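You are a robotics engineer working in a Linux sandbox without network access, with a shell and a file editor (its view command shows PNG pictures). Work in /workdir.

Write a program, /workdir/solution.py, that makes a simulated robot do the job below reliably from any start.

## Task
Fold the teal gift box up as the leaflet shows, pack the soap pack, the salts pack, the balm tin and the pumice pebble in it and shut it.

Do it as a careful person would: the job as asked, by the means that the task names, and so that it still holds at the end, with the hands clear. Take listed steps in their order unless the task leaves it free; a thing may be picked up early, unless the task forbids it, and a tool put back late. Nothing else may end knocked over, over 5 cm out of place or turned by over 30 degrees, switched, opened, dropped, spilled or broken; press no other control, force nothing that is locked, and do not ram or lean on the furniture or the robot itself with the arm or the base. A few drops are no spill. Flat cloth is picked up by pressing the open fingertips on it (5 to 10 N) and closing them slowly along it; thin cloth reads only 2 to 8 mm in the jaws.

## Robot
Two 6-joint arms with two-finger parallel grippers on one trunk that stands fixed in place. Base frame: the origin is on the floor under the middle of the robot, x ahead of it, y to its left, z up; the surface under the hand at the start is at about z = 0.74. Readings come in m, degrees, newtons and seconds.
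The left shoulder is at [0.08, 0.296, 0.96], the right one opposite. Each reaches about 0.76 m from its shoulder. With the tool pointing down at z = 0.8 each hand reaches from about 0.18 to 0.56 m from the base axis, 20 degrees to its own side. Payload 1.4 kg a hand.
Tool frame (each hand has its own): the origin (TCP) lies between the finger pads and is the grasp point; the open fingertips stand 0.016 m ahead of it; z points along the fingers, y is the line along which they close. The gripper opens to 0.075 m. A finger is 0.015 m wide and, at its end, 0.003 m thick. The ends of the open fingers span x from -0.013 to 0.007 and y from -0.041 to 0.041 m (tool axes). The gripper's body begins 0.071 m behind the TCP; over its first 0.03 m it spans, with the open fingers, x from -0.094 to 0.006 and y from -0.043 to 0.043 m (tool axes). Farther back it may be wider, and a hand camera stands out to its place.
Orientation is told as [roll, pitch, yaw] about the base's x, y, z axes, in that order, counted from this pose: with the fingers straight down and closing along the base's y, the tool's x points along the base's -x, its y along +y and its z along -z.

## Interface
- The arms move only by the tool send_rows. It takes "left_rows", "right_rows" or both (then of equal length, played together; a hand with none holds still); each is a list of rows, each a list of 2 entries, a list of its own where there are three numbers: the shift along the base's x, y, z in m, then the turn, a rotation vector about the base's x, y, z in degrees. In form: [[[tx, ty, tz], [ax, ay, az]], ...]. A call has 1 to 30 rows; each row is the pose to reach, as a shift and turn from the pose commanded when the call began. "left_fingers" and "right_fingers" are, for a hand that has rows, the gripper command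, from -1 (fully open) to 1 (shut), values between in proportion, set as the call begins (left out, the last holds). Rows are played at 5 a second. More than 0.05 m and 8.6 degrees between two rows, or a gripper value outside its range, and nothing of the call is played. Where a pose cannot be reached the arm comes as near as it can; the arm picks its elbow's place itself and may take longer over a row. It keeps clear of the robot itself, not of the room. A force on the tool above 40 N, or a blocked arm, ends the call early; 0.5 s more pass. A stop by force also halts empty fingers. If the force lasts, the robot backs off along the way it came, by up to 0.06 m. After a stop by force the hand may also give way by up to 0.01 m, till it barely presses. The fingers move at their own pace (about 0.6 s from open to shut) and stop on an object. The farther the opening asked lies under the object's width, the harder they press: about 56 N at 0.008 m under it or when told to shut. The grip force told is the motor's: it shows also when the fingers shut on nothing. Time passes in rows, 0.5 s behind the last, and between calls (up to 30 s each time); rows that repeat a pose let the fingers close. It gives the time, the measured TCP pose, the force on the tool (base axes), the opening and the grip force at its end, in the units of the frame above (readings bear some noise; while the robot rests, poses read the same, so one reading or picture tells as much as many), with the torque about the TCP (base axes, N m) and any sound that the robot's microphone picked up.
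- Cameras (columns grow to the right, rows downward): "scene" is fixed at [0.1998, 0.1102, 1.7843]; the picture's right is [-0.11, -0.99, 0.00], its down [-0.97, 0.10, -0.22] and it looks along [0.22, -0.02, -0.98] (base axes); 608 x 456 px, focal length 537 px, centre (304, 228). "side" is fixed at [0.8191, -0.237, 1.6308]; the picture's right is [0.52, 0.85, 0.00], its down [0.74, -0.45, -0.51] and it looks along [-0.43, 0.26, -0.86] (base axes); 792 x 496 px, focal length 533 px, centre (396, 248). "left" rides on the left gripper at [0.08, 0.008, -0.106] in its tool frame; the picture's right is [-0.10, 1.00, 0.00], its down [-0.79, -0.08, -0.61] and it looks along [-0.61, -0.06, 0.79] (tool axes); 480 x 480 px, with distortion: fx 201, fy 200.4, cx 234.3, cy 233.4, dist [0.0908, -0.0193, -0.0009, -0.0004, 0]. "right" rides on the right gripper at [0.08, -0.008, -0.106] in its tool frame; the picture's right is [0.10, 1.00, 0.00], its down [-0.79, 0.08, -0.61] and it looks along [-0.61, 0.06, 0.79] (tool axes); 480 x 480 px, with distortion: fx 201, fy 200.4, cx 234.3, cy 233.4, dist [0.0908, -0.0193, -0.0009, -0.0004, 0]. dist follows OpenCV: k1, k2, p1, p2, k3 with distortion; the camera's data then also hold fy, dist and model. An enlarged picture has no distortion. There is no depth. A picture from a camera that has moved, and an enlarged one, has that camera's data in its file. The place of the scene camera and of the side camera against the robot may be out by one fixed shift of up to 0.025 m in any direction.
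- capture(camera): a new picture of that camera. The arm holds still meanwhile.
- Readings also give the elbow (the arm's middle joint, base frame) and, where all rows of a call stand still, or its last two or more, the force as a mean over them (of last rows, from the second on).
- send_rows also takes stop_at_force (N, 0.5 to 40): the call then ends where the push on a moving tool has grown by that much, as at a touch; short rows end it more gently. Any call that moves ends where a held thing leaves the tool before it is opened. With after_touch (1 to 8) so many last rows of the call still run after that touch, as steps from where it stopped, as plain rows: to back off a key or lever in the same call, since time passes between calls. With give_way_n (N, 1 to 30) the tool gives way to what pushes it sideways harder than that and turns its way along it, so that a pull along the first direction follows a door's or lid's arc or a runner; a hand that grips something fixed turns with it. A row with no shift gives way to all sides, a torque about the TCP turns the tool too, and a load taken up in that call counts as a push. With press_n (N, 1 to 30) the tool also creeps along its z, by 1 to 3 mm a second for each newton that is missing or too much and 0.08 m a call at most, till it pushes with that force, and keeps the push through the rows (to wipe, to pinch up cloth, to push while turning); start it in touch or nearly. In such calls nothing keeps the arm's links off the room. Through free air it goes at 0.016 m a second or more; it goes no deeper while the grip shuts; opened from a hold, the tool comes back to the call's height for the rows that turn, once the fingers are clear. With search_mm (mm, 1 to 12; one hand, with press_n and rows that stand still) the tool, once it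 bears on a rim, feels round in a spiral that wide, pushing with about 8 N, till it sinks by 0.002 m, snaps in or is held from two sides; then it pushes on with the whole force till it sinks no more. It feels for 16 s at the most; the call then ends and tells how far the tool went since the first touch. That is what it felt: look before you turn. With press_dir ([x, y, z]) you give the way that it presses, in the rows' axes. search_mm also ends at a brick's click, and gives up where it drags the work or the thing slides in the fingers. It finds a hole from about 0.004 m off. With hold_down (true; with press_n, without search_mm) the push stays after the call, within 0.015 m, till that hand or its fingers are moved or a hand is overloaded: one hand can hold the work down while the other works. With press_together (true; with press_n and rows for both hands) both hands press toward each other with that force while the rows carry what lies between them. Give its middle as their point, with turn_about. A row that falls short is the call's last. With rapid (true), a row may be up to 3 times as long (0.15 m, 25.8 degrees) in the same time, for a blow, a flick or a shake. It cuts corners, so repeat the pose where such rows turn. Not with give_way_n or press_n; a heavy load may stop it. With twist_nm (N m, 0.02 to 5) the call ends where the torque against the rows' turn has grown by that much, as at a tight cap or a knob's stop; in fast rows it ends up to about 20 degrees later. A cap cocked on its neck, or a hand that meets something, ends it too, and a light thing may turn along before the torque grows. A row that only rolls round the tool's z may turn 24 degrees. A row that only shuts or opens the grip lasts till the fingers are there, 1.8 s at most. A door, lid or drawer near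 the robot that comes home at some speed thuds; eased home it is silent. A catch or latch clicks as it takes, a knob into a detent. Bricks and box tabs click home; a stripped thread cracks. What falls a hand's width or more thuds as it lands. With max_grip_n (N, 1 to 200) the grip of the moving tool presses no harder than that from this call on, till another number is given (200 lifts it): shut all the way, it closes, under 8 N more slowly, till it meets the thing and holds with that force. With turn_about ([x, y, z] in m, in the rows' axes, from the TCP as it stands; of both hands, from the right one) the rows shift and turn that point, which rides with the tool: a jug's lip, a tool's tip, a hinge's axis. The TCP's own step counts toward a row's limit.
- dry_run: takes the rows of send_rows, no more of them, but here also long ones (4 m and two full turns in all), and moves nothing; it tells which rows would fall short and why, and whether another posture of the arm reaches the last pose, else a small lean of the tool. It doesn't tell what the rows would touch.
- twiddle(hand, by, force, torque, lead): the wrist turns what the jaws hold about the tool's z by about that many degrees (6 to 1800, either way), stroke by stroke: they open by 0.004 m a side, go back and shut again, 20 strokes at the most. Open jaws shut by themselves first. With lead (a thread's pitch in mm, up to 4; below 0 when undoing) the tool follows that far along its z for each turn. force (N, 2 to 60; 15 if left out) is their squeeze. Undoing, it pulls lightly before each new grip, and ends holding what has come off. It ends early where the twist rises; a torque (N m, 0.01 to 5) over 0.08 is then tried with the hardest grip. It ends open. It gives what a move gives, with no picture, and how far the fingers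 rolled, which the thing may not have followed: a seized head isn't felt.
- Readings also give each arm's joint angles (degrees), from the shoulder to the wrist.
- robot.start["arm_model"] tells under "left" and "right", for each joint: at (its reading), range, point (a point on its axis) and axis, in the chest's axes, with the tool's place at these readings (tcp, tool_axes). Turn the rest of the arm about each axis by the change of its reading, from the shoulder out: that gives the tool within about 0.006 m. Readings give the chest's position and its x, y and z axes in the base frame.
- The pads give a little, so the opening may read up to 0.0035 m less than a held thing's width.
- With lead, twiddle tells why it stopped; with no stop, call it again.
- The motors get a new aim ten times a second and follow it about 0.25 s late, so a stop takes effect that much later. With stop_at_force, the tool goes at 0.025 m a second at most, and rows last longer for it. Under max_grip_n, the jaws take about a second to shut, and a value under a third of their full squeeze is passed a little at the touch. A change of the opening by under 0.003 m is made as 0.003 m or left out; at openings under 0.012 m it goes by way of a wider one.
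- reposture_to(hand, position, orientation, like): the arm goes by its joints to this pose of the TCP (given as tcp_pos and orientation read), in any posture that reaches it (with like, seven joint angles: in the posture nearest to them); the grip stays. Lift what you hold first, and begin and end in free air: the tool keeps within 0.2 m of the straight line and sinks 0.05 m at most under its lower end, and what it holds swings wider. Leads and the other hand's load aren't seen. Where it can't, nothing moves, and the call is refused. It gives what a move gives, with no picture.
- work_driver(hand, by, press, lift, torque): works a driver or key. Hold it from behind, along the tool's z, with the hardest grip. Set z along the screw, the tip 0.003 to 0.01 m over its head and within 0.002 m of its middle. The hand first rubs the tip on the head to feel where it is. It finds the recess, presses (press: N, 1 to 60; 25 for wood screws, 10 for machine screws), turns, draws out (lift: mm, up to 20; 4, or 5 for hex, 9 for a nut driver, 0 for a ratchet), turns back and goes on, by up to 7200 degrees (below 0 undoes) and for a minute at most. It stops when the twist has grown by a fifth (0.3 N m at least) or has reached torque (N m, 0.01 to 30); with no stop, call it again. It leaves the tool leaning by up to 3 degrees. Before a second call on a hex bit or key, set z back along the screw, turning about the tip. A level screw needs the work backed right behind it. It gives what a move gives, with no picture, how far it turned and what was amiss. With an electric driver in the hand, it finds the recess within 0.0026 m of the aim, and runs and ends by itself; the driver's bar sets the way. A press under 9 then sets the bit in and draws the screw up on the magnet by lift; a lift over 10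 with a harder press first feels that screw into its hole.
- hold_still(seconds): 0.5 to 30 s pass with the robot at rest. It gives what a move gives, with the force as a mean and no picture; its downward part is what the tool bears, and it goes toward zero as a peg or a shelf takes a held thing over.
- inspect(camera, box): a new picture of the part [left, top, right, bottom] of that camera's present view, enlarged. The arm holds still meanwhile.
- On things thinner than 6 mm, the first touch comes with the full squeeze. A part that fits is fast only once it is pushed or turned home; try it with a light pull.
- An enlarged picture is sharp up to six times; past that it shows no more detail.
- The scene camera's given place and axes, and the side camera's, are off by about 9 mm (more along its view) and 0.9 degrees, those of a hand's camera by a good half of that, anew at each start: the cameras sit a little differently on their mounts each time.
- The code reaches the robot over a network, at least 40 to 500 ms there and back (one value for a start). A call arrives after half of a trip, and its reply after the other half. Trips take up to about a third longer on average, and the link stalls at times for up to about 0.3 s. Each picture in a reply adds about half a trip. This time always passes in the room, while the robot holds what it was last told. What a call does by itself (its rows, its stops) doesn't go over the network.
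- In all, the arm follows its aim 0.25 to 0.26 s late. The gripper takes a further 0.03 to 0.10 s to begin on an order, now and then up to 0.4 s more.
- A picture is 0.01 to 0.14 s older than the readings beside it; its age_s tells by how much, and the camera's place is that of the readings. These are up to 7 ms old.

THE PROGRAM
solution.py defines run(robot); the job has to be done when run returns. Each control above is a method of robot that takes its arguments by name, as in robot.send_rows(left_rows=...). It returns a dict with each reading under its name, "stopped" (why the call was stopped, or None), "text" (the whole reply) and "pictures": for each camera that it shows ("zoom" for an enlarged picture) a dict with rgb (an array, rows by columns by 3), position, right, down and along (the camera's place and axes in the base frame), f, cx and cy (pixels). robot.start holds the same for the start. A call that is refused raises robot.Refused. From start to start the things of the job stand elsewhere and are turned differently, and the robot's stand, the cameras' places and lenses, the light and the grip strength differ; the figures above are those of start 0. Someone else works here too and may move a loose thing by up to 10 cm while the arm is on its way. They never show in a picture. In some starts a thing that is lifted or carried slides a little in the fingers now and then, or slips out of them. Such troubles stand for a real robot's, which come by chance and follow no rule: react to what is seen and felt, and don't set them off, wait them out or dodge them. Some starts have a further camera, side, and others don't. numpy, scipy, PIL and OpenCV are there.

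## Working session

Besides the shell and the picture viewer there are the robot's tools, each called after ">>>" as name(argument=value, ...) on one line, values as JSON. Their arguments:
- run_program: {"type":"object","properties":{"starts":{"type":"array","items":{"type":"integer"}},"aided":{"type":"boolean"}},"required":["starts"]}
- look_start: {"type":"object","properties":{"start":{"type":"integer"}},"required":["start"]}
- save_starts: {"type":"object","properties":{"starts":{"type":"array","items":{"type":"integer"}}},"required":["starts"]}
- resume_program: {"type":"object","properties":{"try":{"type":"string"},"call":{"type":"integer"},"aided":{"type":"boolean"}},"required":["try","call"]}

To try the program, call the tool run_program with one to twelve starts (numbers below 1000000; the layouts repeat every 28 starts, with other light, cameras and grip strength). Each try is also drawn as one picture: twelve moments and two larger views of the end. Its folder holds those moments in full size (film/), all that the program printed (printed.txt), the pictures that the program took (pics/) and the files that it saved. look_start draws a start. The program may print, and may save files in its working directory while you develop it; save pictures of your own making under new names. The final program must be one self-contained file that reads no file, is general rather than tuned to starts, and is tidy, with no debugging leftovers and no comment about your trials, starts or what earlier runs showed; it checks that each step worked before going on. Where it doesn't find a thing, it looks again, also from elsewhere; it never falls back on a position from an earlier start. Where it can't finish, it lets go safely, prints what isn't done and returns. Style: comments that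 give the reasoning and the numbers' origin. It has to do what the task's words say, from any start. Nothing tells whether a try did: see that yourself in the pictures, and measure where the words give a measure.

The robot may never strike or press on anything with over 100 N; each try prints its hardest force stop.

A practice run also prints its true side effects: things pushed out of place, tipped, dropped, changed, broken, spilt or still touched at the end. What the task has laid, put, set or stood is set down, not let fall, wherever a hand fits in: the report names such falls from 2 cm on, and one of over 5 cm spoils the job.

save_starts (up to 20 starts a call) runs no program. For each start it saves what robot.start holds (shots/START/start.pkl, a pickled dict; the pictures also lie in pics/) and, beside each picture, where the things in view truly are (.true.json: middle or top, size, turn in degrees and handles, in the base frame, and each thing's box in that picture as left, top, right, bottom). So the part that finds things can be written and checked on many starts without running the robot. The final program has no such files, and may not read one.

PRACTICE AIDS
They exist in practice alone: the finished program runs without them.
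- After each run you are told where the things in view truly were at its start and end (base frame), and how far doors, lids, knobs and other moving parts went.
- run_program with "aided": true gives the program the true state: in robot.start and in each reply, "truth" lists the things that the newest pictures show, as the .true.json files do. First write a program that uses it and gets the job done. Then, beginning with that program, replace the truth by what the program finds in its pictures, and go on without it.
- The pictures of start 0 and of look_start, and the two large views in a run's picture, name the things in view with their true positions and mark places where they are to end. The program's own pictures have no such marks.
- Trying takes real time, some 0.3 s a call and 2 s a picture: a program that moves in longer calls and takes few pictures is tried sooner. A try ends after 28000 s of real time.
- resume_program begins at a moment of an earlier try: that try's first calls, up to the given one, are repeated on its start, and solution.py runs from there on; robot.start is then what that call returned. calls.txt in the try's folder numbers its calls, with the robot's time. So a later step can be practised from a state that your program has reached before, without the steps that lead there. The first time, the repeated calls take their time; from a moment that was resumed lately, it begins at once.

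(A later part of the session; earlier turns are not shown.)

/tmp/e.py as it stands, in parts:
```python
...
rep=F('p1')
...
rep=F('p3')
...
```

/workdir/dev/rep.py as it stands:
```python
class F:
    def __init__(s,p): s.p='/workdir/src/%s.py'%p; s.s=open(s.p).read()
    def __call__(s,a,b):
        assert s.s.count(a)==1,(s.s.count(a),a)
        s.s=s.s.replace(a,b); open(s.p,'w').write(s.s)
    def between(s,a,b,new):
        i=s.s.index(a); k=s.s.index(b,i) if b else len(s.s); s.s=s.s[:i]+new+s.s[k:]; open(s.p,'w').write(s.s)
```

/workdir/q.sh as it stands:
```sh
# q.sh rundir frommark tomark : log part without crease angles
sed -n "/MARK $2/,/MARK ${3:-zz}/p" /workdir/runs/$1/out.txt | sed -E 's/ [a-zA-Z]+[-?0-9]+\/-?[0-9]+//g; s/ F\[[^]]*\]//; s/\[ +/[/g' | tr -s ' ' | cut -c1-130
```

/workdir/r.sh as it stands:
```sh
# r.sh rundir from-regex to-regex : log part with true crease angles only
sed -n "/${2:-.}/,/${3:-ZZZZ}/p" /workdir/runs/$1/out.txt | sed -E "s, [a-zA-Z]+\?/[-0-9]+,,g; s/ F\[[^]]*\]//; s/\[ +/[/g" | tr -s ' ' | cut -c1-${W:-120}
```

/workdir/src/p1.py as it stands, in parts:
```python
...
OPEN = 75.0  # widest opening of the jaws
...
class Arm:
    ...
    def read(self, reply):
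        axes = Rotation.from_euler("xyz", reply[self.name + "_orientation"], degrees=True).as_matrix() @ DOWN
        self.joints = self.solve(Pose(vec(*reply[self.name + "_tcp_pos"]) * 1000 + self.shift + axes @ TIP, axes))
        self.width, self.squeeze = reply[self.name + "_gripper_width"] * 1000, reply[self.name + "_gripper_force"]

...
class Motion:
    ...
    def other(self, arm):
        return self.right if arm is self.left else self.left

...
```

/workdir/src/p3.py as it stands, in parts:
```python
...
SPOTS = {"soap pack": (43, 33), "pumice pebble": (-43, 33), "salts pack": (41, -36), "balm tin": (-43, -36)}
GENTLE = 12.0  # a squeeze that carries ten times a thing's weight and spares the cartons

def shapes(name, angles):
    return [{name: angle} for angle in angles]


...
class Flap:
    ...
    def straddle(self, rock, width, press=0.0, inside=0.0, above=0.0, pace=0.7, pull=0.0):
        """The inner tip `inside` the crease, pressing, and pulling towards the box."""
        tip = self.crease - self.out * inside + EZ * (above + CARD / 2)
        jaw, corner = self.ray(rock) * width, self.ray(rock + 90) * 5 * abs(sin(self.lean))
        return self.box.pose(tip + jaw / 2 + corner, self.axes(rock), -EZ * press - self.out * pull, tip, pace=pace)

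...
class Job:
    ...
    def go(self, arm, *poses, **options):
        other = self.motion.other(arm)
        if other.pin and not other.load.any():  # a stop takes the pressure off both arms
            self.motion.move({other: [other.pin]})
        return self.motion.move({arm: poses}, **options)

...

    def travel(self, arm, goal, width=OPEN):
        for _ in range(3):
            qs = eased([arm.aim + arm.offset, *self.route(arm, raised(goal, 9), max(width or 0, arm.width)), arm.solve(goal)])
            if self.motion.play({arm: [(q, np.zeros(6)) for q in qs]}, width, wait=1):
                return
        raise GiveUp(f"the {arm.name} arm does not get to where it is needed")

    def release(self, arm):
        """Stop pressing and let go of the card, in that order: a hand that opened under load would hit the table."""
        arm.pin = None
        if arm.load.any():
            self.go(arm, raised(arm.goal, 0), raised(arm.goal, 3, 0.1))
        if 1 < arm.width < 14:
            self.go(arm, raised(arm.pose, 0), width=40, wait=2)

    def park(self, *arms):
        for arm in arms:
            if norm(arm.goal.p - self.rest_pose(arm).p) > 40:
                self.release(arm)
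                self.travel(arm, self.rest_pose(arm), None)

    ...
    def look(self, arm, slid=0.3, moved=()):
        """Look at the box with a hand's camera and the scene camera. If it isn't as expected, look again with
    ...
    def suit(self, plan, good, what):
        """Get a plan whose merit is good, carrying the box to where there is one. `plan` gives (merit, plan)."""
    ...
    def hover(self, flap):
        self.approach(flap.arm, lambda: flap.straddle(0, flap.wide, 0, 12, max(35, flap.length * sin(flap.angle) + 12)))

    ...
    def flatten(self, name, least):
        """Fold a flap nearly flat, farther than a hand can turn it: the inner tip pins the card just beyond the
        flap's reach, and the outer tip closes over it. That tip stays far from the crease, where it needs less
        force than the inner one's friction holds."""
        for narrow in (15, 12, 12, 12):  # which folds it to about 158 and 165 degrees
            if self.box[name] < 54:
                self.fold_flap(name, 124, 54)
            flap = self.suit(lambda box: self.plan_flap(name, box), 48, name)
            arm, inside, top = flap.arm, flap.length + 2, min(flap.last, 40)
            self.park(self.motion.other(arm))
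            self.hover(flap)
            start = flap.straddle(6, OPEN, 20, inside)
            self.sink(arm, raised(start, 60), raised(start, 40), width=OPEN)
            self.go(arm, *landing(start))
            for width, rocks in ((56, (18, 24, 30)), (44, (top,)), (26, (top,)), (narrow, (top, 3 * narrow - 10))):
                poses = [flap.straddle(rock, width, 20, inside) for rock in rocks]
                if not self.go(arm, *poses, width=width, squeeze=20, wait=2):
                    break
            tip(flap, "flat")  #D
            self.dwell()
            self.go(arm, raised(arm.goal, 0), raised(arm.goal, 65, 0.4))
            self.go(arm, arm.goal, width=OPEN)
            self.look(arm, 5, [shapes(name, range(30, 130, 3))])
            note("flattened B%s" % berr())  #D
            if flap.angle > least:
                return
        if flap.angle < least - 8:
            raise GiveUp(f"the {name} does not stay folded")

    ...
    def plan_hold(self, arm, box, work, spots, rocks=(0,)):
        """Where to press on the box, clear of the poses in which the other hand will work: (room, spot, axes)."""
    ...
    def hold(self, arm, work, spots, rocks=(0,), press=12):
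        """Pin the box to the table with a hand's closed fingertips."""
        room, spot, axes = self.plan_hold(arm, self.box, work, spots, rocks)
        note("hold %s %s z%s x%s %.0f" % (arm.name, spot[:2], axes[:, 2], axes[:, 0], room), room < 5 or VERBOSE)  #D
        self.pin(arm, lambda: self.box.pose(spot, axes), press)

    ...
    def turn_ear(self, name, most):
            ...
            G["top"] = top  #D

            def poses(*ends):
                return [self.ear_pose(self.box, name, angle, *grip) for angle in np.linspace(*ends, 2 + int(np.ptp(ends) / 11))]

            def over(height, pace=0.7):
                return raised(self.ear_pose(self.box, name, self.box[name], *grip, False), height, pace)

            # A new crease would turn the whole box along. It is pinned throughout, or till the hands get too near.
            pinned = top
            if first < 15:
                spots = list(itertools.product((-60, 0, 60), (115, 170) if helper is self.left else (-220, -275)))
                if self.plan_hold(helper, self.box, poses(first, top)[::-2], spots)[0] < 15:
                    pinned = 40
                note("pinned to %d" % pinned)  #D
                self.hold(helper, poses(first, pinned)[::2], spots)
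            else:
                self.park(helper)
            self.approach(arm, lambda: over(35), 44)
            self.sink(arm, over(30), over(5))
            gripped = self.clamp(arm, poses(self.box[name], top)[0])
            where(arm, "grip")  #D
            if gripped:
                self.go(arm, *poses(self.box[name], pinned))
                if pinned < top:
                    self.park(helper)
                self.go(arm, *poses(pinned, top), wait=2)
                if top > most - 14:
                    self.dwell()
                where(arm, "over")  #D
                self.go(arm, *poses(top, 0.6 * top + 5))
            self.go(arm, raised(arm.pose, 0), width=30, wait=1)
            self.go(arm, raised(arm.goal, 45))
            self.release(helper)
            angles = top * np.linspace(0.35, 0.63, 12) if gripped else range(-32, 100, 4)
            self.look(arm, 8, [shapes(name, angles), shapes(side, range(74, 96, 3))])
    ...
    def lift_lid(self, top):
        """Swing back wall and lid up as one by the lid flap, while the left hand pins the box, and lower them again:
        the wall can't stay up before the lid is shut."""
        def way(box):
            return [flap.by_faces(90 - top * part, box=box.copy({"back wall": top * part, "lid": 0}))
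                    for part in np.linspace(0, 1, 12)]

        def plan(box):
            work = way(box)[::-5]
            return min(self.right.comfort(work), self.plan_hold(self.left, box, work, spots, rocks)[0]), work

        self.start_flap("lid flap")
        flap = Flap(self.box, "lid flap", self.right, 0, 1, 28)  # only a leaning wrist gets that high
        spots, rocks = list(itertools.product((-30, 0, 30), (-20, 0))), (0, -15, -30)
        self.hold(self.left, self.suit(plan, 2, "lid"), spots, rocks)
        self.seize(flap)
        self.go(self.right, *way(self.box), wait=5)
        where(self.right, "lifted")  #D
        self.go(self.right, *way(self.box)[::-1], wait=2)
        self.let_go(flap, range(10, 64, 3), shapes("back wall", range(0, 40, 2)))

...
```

```bash
cd /workdir && python3 - <<'EOF'
exec(open('/workdir/dev/rep.py').read()); rep=F('p3')
rep.between('''            # A new crease would turn the whole box along.''','''            else:
                self.park(helper)''','''            if first < 15:  # a new crease is stiff enough to turn the whole box along
                spots = itertools.product((-60, 0, 60), (115, 170) if helper is self.left else (-220, -275))
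                self.hold(helper, poses(first, top)[::2], spots)
''')
rep('''                self.go(arm, *poses(self.box[name], pinned))
                if pinned < top:
                    self.park(helper)
                self.go(arm, *poses(pinned, top), wait=2)
''','''                self.go(arm, *poses(self.box[name], top), wait=2)
''')
EOF
for s in 35 41 42 48 53; do echo "== $s"; ./q.sh 095_start$s k l | grep -vE 'brought' | sed -E 's/ B\[.*//; s/ e\[[^]]*\]//; s/things //' | cut -c1-80 | tr '\n' '|' ; echo; done
```

```text
== 35
MARK k 472 T1002 [412. 63. 11.]|477 sa[2 1 -1] pu[-1 -2 1] so[-2 0 1] ba[2 4 -71]|477 sa:-446 pu:-234 so:-250 ba:-399 |477 flap lid flap right c[-40. -312.6] f[-1. 0.] lean 0 0..60 |483 up w14 g0 t-1 I(-3 3)|484 grasp w2 g55 t-1 I(-3 16)|486 carried [401.4 47.8 -5.3] to [406. 50. -6.]|488 carried [403.1 50. -5.8] to [406. 50. -6.]|492 free|497 sa[2 1 -1] pu[-1 -2 1] so[-2 0 1] ba[2 4 -71]|497 sa:-405 pu:-296 so:-257 ba:-391 |497 pack soap pack 10 |497 pick left lean 0 skew 0 rock 0 |499 so[-2 1 1]|502 took l p[-36 293 5] w49.8 g16|506 put l p[39 34 8] w49.8 g15|513 sa[2 1 -1] pu[-1 -2 1] so[-2 0 0] ba[2 4 -71]|513 sa:-405 pu:-296 so:4 ba:-391 |513 pack balm tin 10 |513 pick right lean 0 skew -90 rock 0 |515 ba[4 -1 -71]|518 took r p[68 -445 3] w50.7 g13|523 put r p[-41 -41 8] w50.7 g12|530 ba[-2 0 24] sa[2 1 -1] pu[-1 -2 1] so[-2 0 0]|530 ba:-0 sa:-405 pu:-297 so:4 |530 pack pumice pebble 10 |530 pick left lean 0 skew 0 rock 0 |532 pu[-2 -2 0]|535 took l p[122 319 2] w0.0 g0|542 ba[-2 0 24] sa[2 1 -1] so[-2 0 0] pu[-2 -2 -1]|542 ba:-0 sa:-405 so:4 pu:-364 |542 pack salts pack 8 |542 pick right lean 15 skew 0 rock 0 |544 sa[2 0 0]|547 took r p[164 -445 4] w45.0 g14|551 put r p[40 -39 10] w45.0 g14|558 ba[-2 -2 24] sa[-1 0 0] pu[-2 -2 -1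] so[-2 0 0]|558 ba:-1 sa:4 pu:-363 so:3 |558 pack pumice pebble 10 |558 pick left lean 0 skew 0 rock 0 |560 pu[-2 3 0]|563 took l p[90 401 2] w43.5 g14|567 put l p[-44 39 6] w43.5 g14|574 ba[-2 -2 24] sa[-1 0 0] so[-2 0 0] pu[0 -1 1]|574 ba:-1 sa:4 so:4 pu:2 |MARK l 574 T1189 [405. 53. -6.]|
== 41
MARK k 510 T1149 [450. 94. -11.]|515 sa[-3 2 1] ba[-3 2 32] so[-6 0 1] pu[-8 -1 0]|515 sa:-372 ba:-355 so:-256 pu:-334 |515 pack pumice pebble 10 |515 pick left lean 0 skew 0 rock 0 |517 pu[-6 1 0]|520 took l p[-58 369 2] w0.0 g0|527 sa[-3 2 1] ba[-3 2 32] so[-6 0 1] pu[-8 -2 0]|527 sa:-372 ba:-355 so:-256 pu:-400 |527 pack soap pack 10 |527 pick left lean 0 skew 0 rock 0 |529 so[-6 -2 1]|532 took l p[-201 300 5] w50.0 g10|536 put l p[38 33 8] w50.0 g10|543 sa[-3 2 1] ba[-3 2 32] so[-4 2 0] pu[-8 -2 1]|543 sa:-372 ba:-355 so:3 pu:-400 |543 pack balm tin 9 |543 pick right lean 15 skew -90 rock 0 |545 ba[-2 3 32]|548 took r p[-69 -403 4] w50.2 g13|553 put r p[-45 -36 15] w50.2 g12|560 sa[-3 2 1] ba[-5 2 -46] so[-4 2 0] pu[-8 -2 1]|560 sa:-372 ba:8 so:3 pu:-400 |560 pack salts pack 7 |560 pick right lean 30 skew 0 rock 0 |562 sa[-2 2 1]|565 took r p[74 -404 3] w45.1 g12| >> 566 row 9 (right): lost|573 ba[-5 2 -46] so[-4 2 0] sa[-4 4 0] pu[-8 -2 1]|573 ba:7 so:3 sa:-352 pu:-400 |573 pack pumice pebble 10 |573 pick left lean 0 skew 0 rock 0 |575 pu[-6 2 1]|578 took l p[-69 436 3] w43.7 g10|582 put l p[-46 40 7] w43.7 g10|589 sa[-4 4 0] ba[-4 2 -46] so[-4 3 -1] pu[-6 0 1]|589 sa:-352 ba:8 so:2 pu:6 |589 pack salts pack 7 |589 pick right lean 30 skew 0 rock 0 |591 sa[-4 1 0]|594 took r p[76 -386 4] w45.1 g12|598 put r p[41 -38 9] w45.1 g12|605 sa[-4 2 0] ba[-5 0 -46] so[-4 3 -1] pu[-6 0 2]|605 sa:5 ba:6 so:2 pu:6 |MARK l 605 T1353 [450. 94. -10.]|
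== 42
MARK k 506 T1159 [380. 65. 22.]|511 sa[1 0 0] pu[2 -4 0] so[4 -4 0]|511 sa:-555 pu:-279 so:-167 |525 looked around |525 sa[1 0 0] pu[2 -4 0] so[4 -4 0] ba[0 -4 -69] |525 flap lid flap right c[-40. -312.6] f[-1. 0.] lean 0 0..60 |531 up w14 g0 t0 I(1 3)|532 grasp w2 g58 t0 I(2 14)|534 carried [400. 46.3 -5.3] to [406. 50. -6.]|536 carried [407.1 49.1 -6.4] to [406. 50. -6.]|540 free|545 sa[1 0 0] so[4 -4 0] pu[2 -4 0]|545 sa:-493 so:-213 pu:-191 |545 pack soap pack 10 |545 pick left lean 0 skew 0 rock 0 |547 so[4 0 0]|550 took l p[1 246 4] w49.8 g11|554 put l p[40 36 8] w49.9 g11|561 sa[1 0 0] so[4 -3 0] pu[2 -4 0]|561 sa:-493 so:4 pu:-191 |561 pack pumice pebble 8 |561 pick left lean 15 skew 0 rock 0 |563 pu[2 1 0]|566 took l p[148 213 2] w43.8 g10|570 put l p[-45 36 6] w43.8 g10|577 sa[1 0 0] so[4 -3 0] pu[3 -2 1]|577 sa:-492 so:4 pu:3 |577 pack salts pack 8 |577 pick right lean 15 skew 0 rock 0 |579 sa[4 -2 1] |582 took r p[192 -542 2] w45.1 g14|587 put r p[39 -37 7] w45.1 g14|594 sa[3 -1 -1] so[4 -3 0] pu[3 -2 1] ba[0 3 -69]|594 sa:6 so:4 pu:3 ba:-520 |594 pack balm tin 10 |594 pick right lean 0 skew 60 rock 0 |596 ba[1 -6 -69] |599 took r p[-8 -578 4] w50.3 g14|604 put r p[-47 -36 8] w50.3 g14|611 sa[3 -1 0] ba[4 -2 -4] so[4 -3 0] pu[3 -2 1]|611 sa:6 ba:7 so:4 pu:3 |MARK l 611 T1374 [405. 52. -6.]|
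== 48
MARK k 470 T991 [390. 60. 18.]|475 sa[9 0 0] pu[4 -4 2] so[5 -4 1] ba[9 1 -1]|475 sa:-484 pu:-270 so:-172 ba:-473 |475 flap lid flap right c[-40. -312.6] f[-1. 0.] lean 0 0..60 |481 up w14 g0 t-0 I(-1 4)|482 grasp w2 g58 t-0 I(-0 16)|484 carried [403.7 45.9 -5.9] to [406. 50. -6.]|488 free|493 sa[9 0 0] pu[4 -4 2] ba[9 1 -1] so[5 -4 1]|493 sa:-402 pu:-192 ba:-444 so:-210 |493 pack soap pack 10 |493 pick left lean 0 skew 0 rock 0 |495 so[7 -6 1]|498 took l p[20 237 5] w50.0 g11|503 put l p[38 34 8] w50.0 g11|510 sa[9 0 0] so[6 -4 0] pu[4 -4 2] ba[9 1 -1]|510 sa:-402 so:7 pu:-192 ba:-444 |510 pack balm tin 10 |510 pick right lean 0 skew -90 rock 0 |512 ba[11 -4 -1]|514 took r p[140 -498 20] w74.5 g0|521 sa[9 0 0] so[6 -4 0] pu[4 -4 2] ba[8 2 -1]|521 sa:-402 so:7 pu:-193 ba:-450 |521 pack pumice pebble 8 |521 pick left lean 15 skew 0 rock 0 |523 pu[0 0 1]|526 took l p[144 214 2] w43.7 g11|530 put l p[-46 34 7] w43.7 g11|537 sa[9 0 0] pu[8 -4 1] so[6 -4 0] ba[8 2 -1]|537 sa:-402 pu:-1 so:7 ba:-450 |537 pack salts pack 5 |537 pick right lean 30 skew 0 rock -10 |539 sa[12 0 0]|542 took r p[263 -433 10] w47.6 g12|546 put r p[45 -39 12] w45.5 g11|553 sa[8 -4 1] pu[8 -4 1] so[8 -4 0] ba[8 2 -1]|553 sa:5 pu:-1 so:6 ba:-450 |553 pack balm tin 10 |553 pick right lean 0 skew -90 rock 0 |555 ba[14 -2 -1]|558 took r p[195 -505 3] w50.8 g15|563 put r p[-48 -36 8] w50.8 g13|570 ba[7 -4 -88] sa[8 -4 1] pu[8 -4 1] so[6 -4 0]|570 ba:7 sa:5 pu:-1 so:7 |MARK l 570 T1168 [403. 46. -6.]|
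== 53
MARK k 549 T1284 [337. 61. 24.]|554 sa[3 4 -1] ba[3 4 41] pu[2 -2 1] so[4 2 0]|554 sa:-506 ba:-446 pu:-324 so:-127 |554 flap lid flap right c[-40. -312.6] f[-1. 0.] lean 0 0..60 |560 up w14 g0 t0 I(-0 6)|561 grasp w2 g55 t0 I(1 17)|563 carried [396.5 41.8 -4.4] to [406. 50. -6.]|565 carried [408.9 48. -6.5] to [406. 50. -6.]|569 free|574 sa[3 4 -1] ba[3 4 41] pu[2 -2 1] so[4 2 0]|574 sa:-406 ba:-457 pu:-198 so:-177 |574 pack soap pack 10 |574 pick left lean 0 skew 0 rock 0 |576 so[3 4 1]|579 took l p[-34 209 6] w49.8 g10|583 put l p[38 35 7] w49.8 g9|590 sa[3 4 -1] ba[4 4 41] so[4 2 0] pu[2 0 1]|590 sa:-406 ba:-457 so:4 pu:-199 |590 pack balm tin 10 |590 pick right lean 0 skew 60 rock 0 |592 ba[5 0 41]|595 took r p[42 -512 3] w50.2 g16|600 put r p[-47 -36 11] w50.2 g15|607 sa[3 4 -1] ba[4 2 -73] so[4 2 0] pu[0 -2 1]|607 sa:-406 ba:7 so:4 pu:-198 |607 pack pumice pebble 8 |607 pick left lean 15 skew 0 rock 0 |609 pu[-5 -3 0]|612 took l p[110 235 5] w42.2 g13|616 put l p[-45 33 11] w42.2 g13|623 ba[4 2 -73] sa[3 4 -1] so[4 2 0] pu[3 2 0]|623 ba:7 sa:-406 so:4 pu:2 |623 pack salts pack 6 |623 pick right lean 15 skew 0 rock -10 |625 sa[5 4 0]|628 took r p[240 -437 6] w47.5 g10|632 put r p[44 -40 11] w45.6 g8|639 sa[4 4 0] ba[4 2 -73] so[4 2 0] pu[3 2 0]|639 sa:4 ba:7 so:5 pu:2 |MARK l 639 T1464 [409. 54. -6.]|
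```

```bash
cd /workdir; for d in runs/095_*; do grep -E 'MARK [hijk]|^[0-9]+ edge' $d/out.txt | sed -E 's/MARK (.) [0-9]+ T[0-9]+/\1/; s/ B\[.*//; s/^[0-9]+ //' | tr -s ' ' | tr -d '.' | tr '\n' ' '; echo; done; X='s/ (fs|ns|[fn][fb]e|fw|wt|iw)[-0-9]+\/[-0-9]+//g'; ./r.sh 095_start53 'MARK i' 'MARK k' | sed -E "$X" | cut -c1-90; ls runs/095_start53 | grep -E 'v(4[89]|5[0-4])' | tr '\n' ' '
```

```text
edge 2570 h [399 51 -5] i [407 57 -14] j [414 65 11] k [412 63 11] 
edge 2570 h [406 53 -4] i [418 56 -13] j [424 64 -3] k [424 60 -4] 
edge 2980 h [400 56 -6] i [406 63 -15] j [413 64 9] k [412 63 8] 
edge 2060 h [435 90 -9] i [450 92 -17] j [451 97 -10] k [450 94 -11] 
edge 2600 h [393 58 -5] i [394 64 -14] j [384 67 21] k [380 65 22] 
edge 3170 h [395 61 -6] i [410 66 -17] j [399 65 19] k [398 64 19] 
edge 2520 h [403 87 -6] i [406 94 -14] j [428 94 -6] k [424 91 -6] 
edge 3080 h [403 61 -6] i [411 70 -16] j [386 71 23] k [385 71 23] 
edge 3170 h [416 53 -6] i [425 61 -15] j [390 64 18] k [390 60 18] 
edge 2990 h [399 52 -5] i [406 56 -13] j [420 64 7] k [418 63 7] 
edge 2590 h [401 68 -6] i [411 75 -15] j [427 57 -6] k [425 58 -6] 
edge 3090 h [415 64 -4] i [419 74 -10] j [342 63 23] k [337 61 24] 
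MARK i 483 T1146 [419. 74. -10.]
483 flap lid flap right c[-40. -312.6] f[-1. 0.] lean 0 0..55 
489 up w14 g2 t1 I(-0 5) lf70/42 fW94/94
490 grasp w2 g55 t0 I(1 20) lf86/42
492 carried [396.8 45.4 6.1] to [392. 50. 7.] B[-7 2 1] lf87/88 fW94/95
494 carried [394.3 46.6 6.6] to [392. 50. 7.] B[-6 1 1] 
498 free B[-4 -2 0] lf48/48 fW94/94
498 flap near wing right c[-97. -260.] f[0. 1.] lean 0 -10..40 
503 pinch -10.0 slid 1 w64 g2 t-8 I(-22 -0) fW94/95
504 rock w41 g2 t39 I(-13 2) nW65/0
509 flap near wing right c[-97. -260.] f[0. 1.] lean 0 0..34 bw9/5 fW94/94 nW31/32
 >> 515 row 2 (right): 40 N 
515 up w33 g0 t-2 I(-10 9) bw8/8 fW94/95
516 grasp w2 g55 t-3 I(-19 24) nW86/32
517 over w2 g55 t29 I(-33 20) nW119/32
522 free B[-4 -1 0] bw9/7 l-2/0 nW64/65
531 flat w15 g0 t36 I(-37 -0) nW156/65
536 flattened B[-4 -1 0] fW93/94 nW93/94
MARK j 536 T1258 [342. 63. 23.]
536 flap lid flap right c[0. -312.6] f[-1. 0.] lean 0 0..30 
542 up w12 g1 t-0 I(-2 4) lf72/48 fW93/95
543 grasp w2 g55 t-1 I(-3 13) lf87/48
544 over w2 g55 t29 I(-13 2) lf120/48
549 free B[-4 -1 0] bw10/8 lf64/64
MARK k 549 T1284 [337. 61. 24.]
v483.jpg v486.jpg v492.jpg v494.jpg v498.jpg v501.jpg v509.jpg v512.jpg v522.jpg v525.jpg v536.jpg v539.jpg v549.jpg 
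```

```bash
cd /workdir && python3 - <<'EOF'
import cv2,numpy as np
ims=[cv2.imread(f'runs/095_start53/v{n}.jpg') for n in (509,522,525,536)]
ims=[cv2.resize(i,(640,int(i.shape[0]*640/i.shape[1]))) for i in ims]
h=max(i.shape[0] for i in ims); ims=[np.pad(i,((0,h-i.shape[0]),(0,0),(0,0))) for i in ims]
cv2.imwrite('pics/m.png',np.vstack([np.hstack(ims[:2]),np.hstack(ims[2:])]))
EOF
```

```text
(no output)
```

View /workdir/pics/m.png

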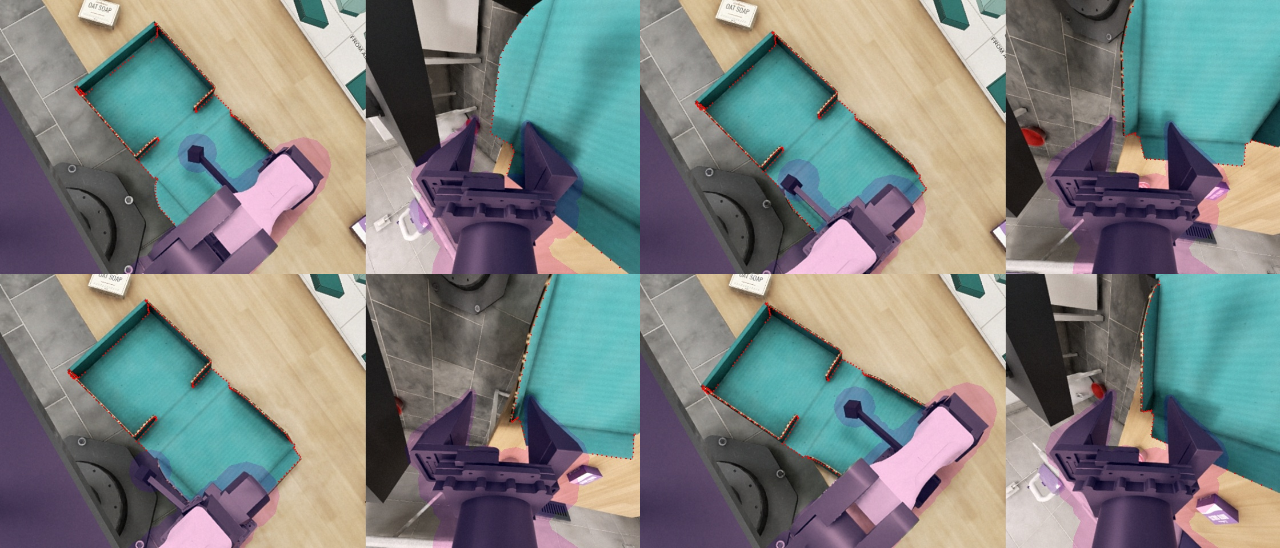

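```bash
cd /workdir && python3 - <<'EOF'
exec(open('/workdir/dev/rep.py').read()); rep=F('p3')
rep('''GENTLE = 12.0''','''# Where the left hand may pin the floor while the right one works on the lid, and how far it may lean away.
ON_FLOOR = list(itertools.product((-30, 0, 30), (-20, 0))), (0, -15, -30)
GENTLE = 12.0''')
rep('''            self.park(self.motion.other(arm))
            self.hover(flap)
            start =''','''            self.park(self.motion.other(arm))
            work = [flap.straddle(rock, 40, 20, inside) for rock in (0, top)]
            if arm is self.right and self.plan_hold(self.left, self.box, work, *ON_FLOOR)[0] > 5:
                self.hold(self.left, work, *ON_FLOOR)  # or the box would swing round the pressing tip
            self.hover(flap)
            start =''')
rep('''            self.go(arm, arm.goal, width=OPEN)
            self.look(arm, 5, [shapes(name, range(30, 130, 3))])''','''            self.go(arm, arm.goal, width=OPEN)
            self.release(self.left)
            self.look(arm, 5, [shapes(name, range(30, 130, 3))])''')
rep('self.plan_hold(self.left, box, work, spots, rocks)[0]), work','self.plan_hold(self.left, box, work, *ON_FLOOR)[0]), work')
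rep('''        spots, rocks = list(itertools.product((-30, 0, 30), (-20, 0))), (0, -15, -30)
        self.hold(self.left, self.suit(plan, 2, "lid"), spots, rocks)''','''        self.hold(self.left, self.suit(plan, 2, "lid"), *ON_FLOOR)''')
rep('''    def travel(self, arm, goal, width=OPEN):
''','''    def travel(self, arm, goal, width=OPEN):
        arm.pin = None
''')
EOF
sed -n 146,570p src/p2.py
```

```text
            parts.append((points, cross(out, axes[:, 2]), out, np.full(len(points), name, object)))
        points, along, out, owner = map(np.concatenate, zip(*parts))
        seen = np.ones(len(points), bool)
        for name, (axes, shift) in frames.items():
            a, b = (points - shift) @ axes, (eye - shift) @ axes
            part = (CARD / 2 - a[:, 2]) / (b[2] - a[:, 2] + 1e-9)
            hidden = (part > 0) & (part < 1) & PANELS[name].covers(a + (b - a) * part[:, None], 1.0)
            seen &= ~hidden | (owner == name)
        return points[seen], along[seen], out[seen], owner[seen]


# ------------------------------------------------------------------------------------------------- sight

def sample(image, pixels):
    flat = pixels.reshape(-1, pixels.shape[-2], 2).astype(np.float32)
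    values = cv2.remap(image, flat, None, cv2.INTER_LINEAR, borderMode=cv2.BORDER_REPLICATE)
    return values.reshape(pixels.shape[:-1] + image.shape[2:])


class View:
    """A picture with its camera's lens and pose."""

    def __init__(self, camera, picture):
        self.camera = camera
        self.rgb = picture["rgb"].astype(np.float32)
        self.focal = vec(picture["f"], picture.get("fy") or picture["f"])
        self.centre = vec(picture["cx"], picture["cy"]) - 0.5
        self.dist = np.zeros(5) if picture.get("dist") is None else picture["dist"]
        self.eye = self.told_eye = vec(*picture["position"]) * 1000
        self.axes = self.told_axes = turn(turn_of(np.column_stack([picture[k] for k in ("right", "down", "along")])))
        red, green, blue = np.moveaxis(self.rgb, -1, 0)
        self.teal = cv2.GaussianBlur((green + blue) / 2 - red, (0, 0), 0.7)
        # Whatever the shade: +1 on the card, -1 on the wooden table, about 0 on black, grey and white.
        self.vote = np.clip(self.teal / (self.rgb.mean(-1) + 25) * 4, -1, 1)
        self.free = np.ones(self.teal.shape, np.uint8)  # pixels that no arm hides

    def project(self, points):
        local = (points - self.eye) @ self.axes
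        xy = local[..., :2] / np.maximum(local[..., 2:], 1.0)
        x, y = xy[..., :1], xy[..., 1:]
        k1, k2, p1, p2 = self.dist[:4]
        r2 = np.minimum(x * x + y * y, 3.5)  # the lens model holds only a little beyond the picture's corners
        skew = np.clip(2 * (p1 * y + p2 * x), -0.1, 0.1)
        return (xy * (1 + k1 * r2 + k2 * r2 * r2 + skew) + r2 * vec(p2, p1)) * self.focal + self.centre

    def hide(self, balls):
        """Mark what lies behind the crossbar and some balls, with a margin for the roughness of that model."""
        self.free[:] = 1
        if self.camera == "scene":
            corners = CROSSBAR + CROSSBAR_REACH * list(itertools.product((-1, 1), repeat=3))
            cv2.fillConvexPoly(self.free, cv2.convexHull(self.project(corners).astype(np.int32)), 0)
        rays = unit(balls[:, :3] - self.eye)
        u = unit(cross(rays, self.axes[:, 1]))
        angles = np.arange(0, 360, 30)[:, None, None]
        rings = balls[:, :3] + (balls[:, 3:] * 1.2 + 3) * (u * cos(angles) + cross(rays, u) * sin(angles))
        ahead = ((rings - self.eye) @ self.axes[:, 2]).min(0) > 5
        for ring in np.moveaxis(self.project(rings[:, ahead]), 1, 0):
            cv2.fillConvexPoly(self.free, ring.astype(np.int32), 0)

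    def shows(self, pixels):
        inside = ((pixels > 5) & (pixels < vec(*self.free.shape[::-1]) - 6)).all(-1)
        return inside & (sample(self.free, pixels) > 0)

    def silhouette(self, box):
        mask = np.zeros(self.free.shape, np.uint8)
        for name, (axes, shift) in box.frames().items():
            pixels = self.project(PANELS[name].ring @ axes.T + shift)
            cv2.fillPoly(mask, [np.clip(pixels * 8, -1e5, 1e5).astype(np.int32)], 1, shift=3)
        return mask

    def edges(self, box, names=PANELS):
        """The cut edges in this picture: points, panels, pixels and the unit step across the edge."""
        points, along, out, owner = box.edges(self.eye, names)
        pixels = self.project(points)
        across = unit((self.project(points + along) - pixels)[:, ::-1] * [1, -1])
        across *= np.sign(((self.project(points + out) - pixels) * across).sum(1))[:, None]
        shown = self.shows(pixels) if len(points) else np.zeros(0, bool)
        return points[shown], owner[shown], pixels[shown], across[shown]

    def drops(self, pixels, across, reach, wide=False):
        """How far along each step the teal ends, and how clearly (0 to 1). Wide: it must not begin again."""
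        steps = np.arange(-reach - 4, reach + 4.1, 0.5)
        line = pixels[:, None] + across[:, None] * steps[:, None]
        teal, vote = sample(self.teal, line), sample(self.vote, line)
        fall = teal[:, 5:-9] - teal[:, 9:-5]
        before, here, after = fall[:, :-2], fall[:, 1:-1], fall[:, 2:]
        good = (here >= before) & (here > after) & (vote[:, 3:-13] > 0.6) & self.shows(line)[:, 8:-8]
        if wide:
            good &= vote[:, 16:] < 0.4
        clear = np.where(good, here / np.maximum(teal[:, 3:-13], 25), 0)
        rows = np.arange(len(pixels))
        best = rows, (np.minimum(clear, 0.6) * (1 - 0.5 * np.abs(steps[8:-8]) / reach)).argmax(1)
        peak = 0.25 * (before - after)[best] / np.minimum((before - 2 * here + after)[best], -1e-6)
        return steps[8:-8][best[1]] + np.clip(peak, -0.5, 0.5), np.clip(clear[best] / 0.5, 0, 1)


class Sight:
    """Keeps one estimate of the box, of the arms' joint offsets and of the cameras' errors (a Kalman filter).

    The blank lies on a table of known height and its pattern is known, so each picture of it also calibrates
    the camera that took it, and with a hand camera the place of the fingertips against the card.
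    """

    # After the box's numbers: for each camera its arm's six joint offsets, if it has one, its shift and its turn.
    PARTS = {"left": slice(17, 29), "right": slice(29, 41), "scene": slice(41, 47)}
    APEX = vec(5.0, 39.8, 0.0)  # the fingertip's corner that stands out in the hand camera's picture

    def __init__(self, robot, arms):
        self.robot, self.arms = robot, {arm.name: arm for arm in arms}
        self.state = np.zeros(47)
        self.box = Box(self.state[:Box.SIZE])
        for arm in arms:
            arm.offset, arm.shift, _ = np.split(self.state[self.PARTS[arm.name]], [6, 9])
        hand = [1.0, 1.5, 1.5, 2.5, 2.5, 2.5, 4, 4, 4, 0.4, 0.4, 0.4]
        self.postures = {arm.name: arm.joints for arm in arms}  # at each arm's last picture
        self.cov = np.diag(vec(50, 50, 20, *[0.1] * len(CREASES), *hand, *hand, 12, 12, 15, 0.6, 0.6, 0.6) ** 2)
        self.bent = set()  # creases that have been worked on, and may creep or sag
        self.mounts = {}
        for arm in arms:
            view, pose = View(arm.name, robot.start["pictures"][arm.name]), arm.pose
            self.mounts[arm.name] = (view.eye - pose.p) @ pose.R, pose.R.T @ view.axes
        self.told_mounts = dict(self.mounts)
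        self.scene = View("scene", robot.start["pictures"]["scene"])

    def take(self, camera, around=None):
        """A new picture; of the scene camera, enlarged to the given points if there are any."""
        if around is None:
            view = View(camera, self.robot.capture(camera=camera)["pictures"][camera])
        else:
            self.place(self.scene)
            pixels, size = self.scene.project(around), self.scene.free.shape[::-1]
            corners = np.r_[np.clip(pixels.min(0) - 20, 0, vec(*size) - 40), np.clip(pixels.max(0) + 20, 40, size)]
            view = View(camera, self.robot.inspect(camera=camera, box=corners.astype(int).tolist())["pictures"]["zoom"])
        if camera in self.arms:  # the arm may have settled further since its last readings
            arm, (eye, axes) = self.arms[camera], self.told_mounts[camera]
            arm.joints = arm.solve(Pose(view.eye - view.axes @ axes.T @ eye + arm.shift, view.axes @ axes.T))
        self.place(view)
        view.hide(np.vstack([arm.present_balls() for arm in self.arms.values()]))
        return view

    def place(self, view):
        """Put a view's camera where the estimate has it. Gives the (axis, point) of each number that turns it."""
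        error = self.state[self.PARTS[view.camera]]
        shifts = [(axis, None) for axis in np.eye(3)]
        if view.camera == "scene":
            view.eye, view.axes = view.told_eye + error[:3], turn(error[3:]) @ view.told_axes
            return shifts + [(axis, view.eye) for axis in np.eye(3)]
        arm, (eye, axes) = self.arms[view.camera], self.mounts[view.camera]
        pose, joint_axes, joint_points = arm.chain(arm.joints + arm.offset)
        tool = pose.R @ turn(error[9:])
        view.eye, view.axes = pose.p + tool @ eye, tool @ axes
        return list(zip(joint_axes, joint_points)) + shifts + [(axis, pose.p) for axis in pose.R.T]

    def find_mount(self, view):
        """Find a hand camera's place on its hand from the two open fingertips, dark against table or card."""
        view.eye, view.axes = told, axes = self.told_mounts[view.camera]
        green = cv2.GaussianBlur(view.rgb[..., 1], (0, 0), 0.8)
        apexes = np.array([self.APEX, self.APEX * [1, -1, 1]])
        pixels = view.project(apexes)
        down = unit((pixels[0] - pixels[1])[::-1] * [-1, 1])
        # The tip's outline in pixels from its apex, outward and downward, traced in the pictures.
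        outline = np.array([(-5.0, 12), (-4.5, 8.5), (-3.7, 5), (-2.5, 1.8), (-1, 0.2), (1, 0.2), (2.7, 2), (4.7, 5),
                            (7, 8.5), (9.5, 12)])
        normals = unit(np.gradient(outline, axis=0)[:, ::-1] * [1, -1])
        shifts = np.stack(np.meshgrid(*[np.arange(-28, 28.1, 0.33)] * 2), -1).reshape(-1, 1, 2)
        found = []
        for pixel, opposite in (pixels, pixels[::-1]):
            frame = np.array([unit(pixel - opposite), down])
            outside, inside = (sample(green, pixel + shifts + (outline + side * normals) @ frame) for side in (1, -1))
            contrast = np.sqrt(np.maximum(outside - inside, 0)).mean(1) ** 2
            if contrast.max() < 20:
                return False
            found.append(pixel + shifts[contrast.argmax(), 0])

        def miss(eye):
            view.eye = eye
            return np.r_[(view.project(apexes) - found).ravel(), (eye - told) * 0.02]

        fit = least_squares(miss, told)
        if np.abs(fit.fun[:4]).max() > 2.5:
            return False
        self.mounts[view.camera] = fit.x, axes
        return True

    def loosen(self, shift, creases=(), by=0.0):
        """Allow for the box having slid by about so many mm, and for some creases having turned."""
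        spread = np.zeros(len(self.state))
        spread[:3] = shift, shift, shift / 3
        for name in creases:
            spread[3 + CREASES.index(name)] = by
        self.cov += np.diag(spread ** 2)

    def fix(self, creases):
        """These creases are locked at a right angle from now on."""
        for name in creases:
            i = 3 + CREASES.index(name)
            self.cov[i], self.cov[:, i], self.cov[i, i], self.state[i] = 0, 0, 0.1, 90
            self.bent.discard(name)

    def slopes(self, view, points, owner, pixels, across):
        """How many pixels each edge point moves across its edge for one unit of each number of the estimate."""
        pull = np.stack([((view.project(points + step) - pixels) * across).sum(1) for step in np.eye(3)], 1)

        def slope(axis, point):
            return pull @ axis if point is None else np.radians((pull * cross(axis, points - point)).sum(1))

        slopes = np.zeros((len(points), len(self.state)))
        slopes[:, :3] = np.column_stack([slope(EX, None), slope(EY, None), slope(EZ, self.box.origin)])
        frames = self.box.frames()
        for i, name in enumerate(CREASES):
            panel, (axes, shift) = PANELS[name], frames[name]
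            carried = np.isin(owner, [other for other in PANELS if name in lineage(other)])
            slopes[:, 3 + i] = carried * slope(axes @ panel.axis, axes @ panel.crease + shift)
        slopes[:, self.PARTS[view.camera]] = -np.column_stack([slope(*screw) for screw in self.place(view)])
        return slopes, norm(pull)

    def measure(self, view, reach, names):
        """For the model's edge points in a picture: miss in pixels, clearness, slopes and pixels per mm."""
        self.place(view)
        points, owner, pixels, across = view.edges(self.box, names)
        wide = reach > 6  # from far off, only the outer silhouette can be told from its neighbours
        if len(points):
            inside, outside = sample(view.silhouette(self.box), pixels + vec(-3, 6)[:, None, None] * across) > 0
            used = inside & ~(outside & wide)  # a panel that is seen edge-on shows no teal
            points, owner, pixels, across = points[used], owner[used], pixels[used], across[used]
        if len(points) < 8:
            return np.zeros(0), np.zeros(0), np.zeros((0, len(self.state))), np.zeros(0)
        return *view.drops(pixels, across, reach, wide), *self.slopes(view, points, owner, pixels, across)

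    def fit(self, views, prior, reaches, names=PANELS):
        """Draw the model's edges onto the pictures'. Gives the new covariance and the part of them that match."""
        known = np.linalg.inv(self.cov)
        for reach in reaches:
            miss, clear, slopes, scale = map(np.concatenate, zip(*[self.measure(view, reach, names) for view in views]))
            # Neighbouring points err alike, so each counts as no better than 1 pixel and 1 mm.
            weight = (clear > 0.3) * clear / (1 + scale ** 2 + (reach / 6) ** 2)
            step = np.zeros(len(self.state))
            for tolerance in (reach, reach / 2, reach / 4, reach / 4):
                trust = weight / (1 + ((miss - slopes @ step) / tolerance) ** 2) ** 2
                cov = np.linalg.inv(known + slopes.T @ (slopes * trust[:, None]))
                step = cov @ (slopes.T @ (trust * miss) + known @ (prior - self.state))
            self.state += step
        for view in views:
            self.place(view)
        return cov, ((clear > 0.3) & (np.abs(miss - slopes @ step) < 1 + scale)).sum() / (len(miss) + 10)

    def agreement(self, view, box, names):
        """How well some panels lie on the picture's cut edges, and the whole silhouette on its teal."""
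        points, _, pixels, across = view.edges(box, names)
        score = 0.0
        if len(points):
            miss, clear = view.drops(pixels, across, 3)
            score = (clear * (1 - (miss / 4) ** 2) - 0.35).sum()
        pixels_per_mm = view.focal[0] / norm(view.eye - box.to_base(PANELS[names[0]].crease))
        mask = view.silhouette(box) & view.free
        return score + cv2.mean(view.vote - 0.3, mask)[0] * cv2.countNonZero(mask) / (80 * pixels_per_mm ** 2)

    def update(self, views, slid=0.3, moved=()):
        """Take in pictures of one moment. `moved` holds, for each part that was worked on, the shapes to try.

        False, and nothing changed, if the model doesn't fit.
        """
        saved = self.state.copy(), self.cov.copy()
        worked = [name for shapes in moved for name in shapes[0]]
        self.bent.update(worked, [name for name in CREASES if "ear" in name and PANELS[name].parent in worked])
        self.loosen(slid, self.bent, 2)
        self.loosen(0, worked, 8)
        for view in views:
            if view.camera in self.arms:  # an arm's errors change with its posture
                joints, errors = self.arms[view.camera].joints, np.arange(9) + self.PARTS[view.camera].start
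                change = 0.2 + min(np.abs(joints - self.postures[view.camera]).max() / 40, 1)
                self.cov[errors, errors] += change * vec(*[0.25] * 6, 1.5, 1.5, 1.5) ** 2
                self.postures[view.camera] = joints
        prior = self.state.copy()
        still = [name for name in PANELS if not set(lineage(name)) & set(worked)]
        self.fit(views, prior, (40, 28, 18, 10, 5), still)
        for shapes in moved:
            names = [name for name in PANELS if set(lineage(name)) & set(shapes[0])]

            def score(shape):
                for name, angle in shape.items():
                    self.box[name] = Box(prior)[name] = angle
                return sum(self.agreement(view, self.box, names) for view in views)

            score(max(shapes, key=score))
        self.cov, matched = self.fit(views, prior, (5, 4, 3))
        self.matched = matched  #D
        if matched < 0.45:
            self.state[:], self.cov = saved
            for view in views:
                self.place(view)
        return matched >= 0.45

    def search(self, view, yaws):
        """Find the box anywhere in a whole scene picture, by sliding its silhouette over the teal."""
        votes = np.pad((view.vote - 0.3) * view.free, 100, constant_values=-1.3)
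        for trials in (yaws, np.arange(-6, 7, 2)):
            results = []
            for yaw in self.state[2] + trials:
                box = Box(np.r_[self.state[:2], yaw, self.state[3:Box.SIZE]])
                mask = view.silhouette(box)
                u, v, width, height = cv2.boundingRect(mask)
                match = cv2.matchTemplate(votes, mask[v:v + height, u:u + width].astype(np.float32), cv2.TM_CCORR)
                _, score, _, corner = cv2.minMaxLoc(match)
                results.append((score, yaw, *(view.project(box.origin) + corner - (u + 100, v + 100))))
            _, yaw, *pixel = max(results)
            place = least_squares(lambda xy: view.project(vec(*xy, TABLE)) - pixel, self.state[:2]).x
            self.state[:3] = *place, (yaw + 180) % 360 - 180

    def sees_lid_down(self):
        """Whether the white frame that is printed on the lid's outside (169 by 147 mm) lies level on top of the box."""
        steps = np.arange(-170.0, 171)
        grid = np.stack(np.broadcast_arrays(steps, steps[:, None], 51.0), -1)
        view = self.take("scene", self.box.to_base(grid[::85, ::85].reshape(-1, 3)))
        frame, parts = cv2.rectangle(np.zeros((148, 170), np.float32), (0, 0), (169, 147), 1), []
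        for yaw in range(-15, 16):  # the box may have slid and turned under the hands
            red = sample(view.rgb, view.project(self.box.to_base(grid @ turn(EZ * yaw))))[..., 0]
            lines = cv2.morphologyEx(red, cv2.MORPH_TOPHAT, np.ones((9, 9))) > 30
            parts.append(cv2.matchTemplate(lines.astype(np.float32), frame, cv2.TM_CCORR).max() / frame.sum())
        self.matched = max(parts)  #D
        return max(parts) > 0.75  # the edges of an open box and of its contents cover less than half of it

    def table_edge(self, view):
        """The x of the table's near edge, which runs along y: where wood begins. None if it doesn't show."""
        xs, ys = np.arange(150.0, 380), np.arange(-450.0, 450, 4)
        pixels = view.project(np.stack(np.broadcast_arrays(xs, ys[:, None], TABLE), -1))
        bare = view.shows(pixels) & (sample(cv2.dilate(view.silhouette(self.box), np.ones((9, 9))), pixels) == 0)
        wood = -sample(view.teal, pixels)
        bare = bare[:, 6:] & bare[:, :-6]
        rise = ((wood[:, 6:] - wood[:, :-6]) * bare).sum(0) / (bare.sum(0) + 10)
        return xs[3 + rise.argmax()] if rise.max() > 6 else None


# The things to pack: length and width as they lie.
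THINGS = {"soap pack": (75, 50), "pumice pebble": (74, 44), "salts pack": (70, 46), "balm tin": (52, 52)}
THING_HEIGHT = 22.0
Sighting = namedtuple("Sighting", "score place yaw")


def rim(name, yaw):
    """Points round a thing's top, and the heading across its edge at each. All four are superellipses."""
    half, power = vec(*THINGS[name]) / 2 - 0.5, {"balm tin": 2, "pumice pebble": 2.4}.get(name, 30)
    rays = np.array([heading(angle)[:2] for angle in np.arange(5.6, 360, 11.25)])
    points = rays / (np.abs(rays) ** power).sum(1, keepdims=True) ** (1 / power)
    x, y = (np.sign(points) * np.abs(points) ** (power - 1) / half).T
    return points * half @ turn(EZ * yaw)[:2, :2].T, atan2(y, x) + yaw


class Overhead:
    """Part of a picture, redrawn as from straight above at the height of the things' tops.

    Glare and overexposure can bleach the things white, so they are found by their outlines. Colour only tells the
    two packs apart, and rules out the box's own corners.
    """

    STEP = 1.5  # mm per pixel
    HEADINGS = np.arange(0, 180, 6)

    def __init__(self, view, middle, reach):
        xs, ys = (np.arange(c - r, c + r, self.STEP) for c, r in zip(middle, reach))
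        pixels = view.project(np.stack(np.broadcast_arrays(xs, ys[:, None], TABLE + THING_HEIGHT), -1))
        self.corner, self.shown = vec(xs[0], ys[0]), view.shows(pixels).astype(np.float32)
        self.vote, self.rgb = sample(view.vote, pixels), cv2.GaussianBlur(np.log(sample(view.rgb, pixels) + 25), (0, 0), 0.7)
        # The pebble's speckles hide its edge, unless brightness is left out.
        hue = cv2.GaussianBlur(self.rgb - self.rgb.mean(-1, keepdims=True), (0, 0), 0.8)
        self.hue_edges = self.edges(hue, 0.008)
        self.all_edges = np.maximum(self.edges(self.rgb, 0.07), 0.8 * self.hue_edges)

    def edges(self, image, faint):
        """For each heading, how clearly an edge runs across it (0 to 1). A faint slope per pixel counts half."""
        dx, dy = (cv2.Scharr(image, -1, *order) / 32 for order in ((1, 0), (0, 1)))
        across = np.array([norm(dx * float(cos(angle)) + dy * float(sin(angle))) for angle in self.HEADINGS])
        along = np.roll(across, len(across) // 2, 0)
        return np.maximum(across - along, 0) / (across + faint) * self.shown

    def outlines(self, name):
        """The best few matches of a thing's outline: score, pixel and yaw."""
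        edges = self.hue_edges if name == "pumice pebble" else self.all_edges
        yaws, margin = self.HEADINGS[:1] if name == "balm tin" else self.HEADINGS, 30
        height, width = np.subtract(self.shown.shape, 2 * margin)
        scores = np.zeros((len(yaws), height, width), np.float32)
        for score, yaw in zip(scores, yaws):
            points, headings = rim(name, yaw)
            for (u, v), angle in zip(np.rint(points / self.STEP).astype(int) + margin, headings):
                score += edges[round(angle / 6) % len(edges), v:v + height, u:u + width] / len(points)
        best = scores.max(0)
        for _ in range(8):
            _, score, _, (u, v) = cv2.minMaxLoc(best)
            weights = scores[:, v, u] ** 12  # to tell the yaw between the ones that were tried
            yield score, vec(u, v) + margin, atan2(weights @ sin(2 * yaws), weights @ cos(2 * yaws)) / 2
            cv2.circle(best, (u, v), 15, 0, -1)

    def sightings(self):
        """Each (name, sighting) that could be true: an outline round something that isn't card, on wood or card."""
        wood = min(np.percentile(self.vote, 20) / 2, -0.1)
        # What a score gains without and with purple. The tin's bright rim blurs its edge.
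        gains = {"soap pack": (0, -0.3), "salts pack": (0, 0.15), "balm tin": (0.08, 0.08), "pumice pebble": (0, 0)}
        for name in THINGS:
            for score, pixel, yaw in self.outlines(name):
                points = rim(name, yaw)[0] / self.STEP
                inside = pixel + points * np.linspace(0.2, 0.8, 6)[:, None, None]
                around = sample(self.vote, pixel + points + unit(points) * vec(7, 10)[:, None, None])
                red, green, blue = np.moveaxis(sample(self.rgb, inside), -1, 0)
                purple = np.ptp(np.percentile(red + blue - 2 * green, (12, 80)))  # against the pack's own white
                score += np.interp(purple, (0.05, 0.25), gains[name])
                whole = sample(self.shown, inside).mean() > 0.97 and (sample(self.vote, inside) > 0.6).mean() < 0.15
                if whole and ((around < wood) | (around > 0.4)).mean() > 0.6:
                    level = TABLE + CARD * ((around > 0.6).mean() > 0.6)
                    yield name, Sighting(score, vec(*self.corner + pixel * self.STEP, level), yaw)


def likeliest(sightings, expected):
    """One sighting of each thing, and no two in one place. A thing is most likely where it was last seen or put."""
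    def merit(item):
        name, thing = item
        return thing.score + 0.17 * (name in expected and norm(thing.place - expected[name]) < 28)

    things = {}
    for name, thing in sorted(sightings, key=merit, reverse=True):
        # True outlines score 0.6 to 0.9; wood grain, shadows and parts of other outlines hardly over 0.5.
        if merit((name, thing)) > 0.57 and all(norm(thing.place - other.place) > 40 for other in things.values()):
            things.setdefault(name, thing)
    return things
```

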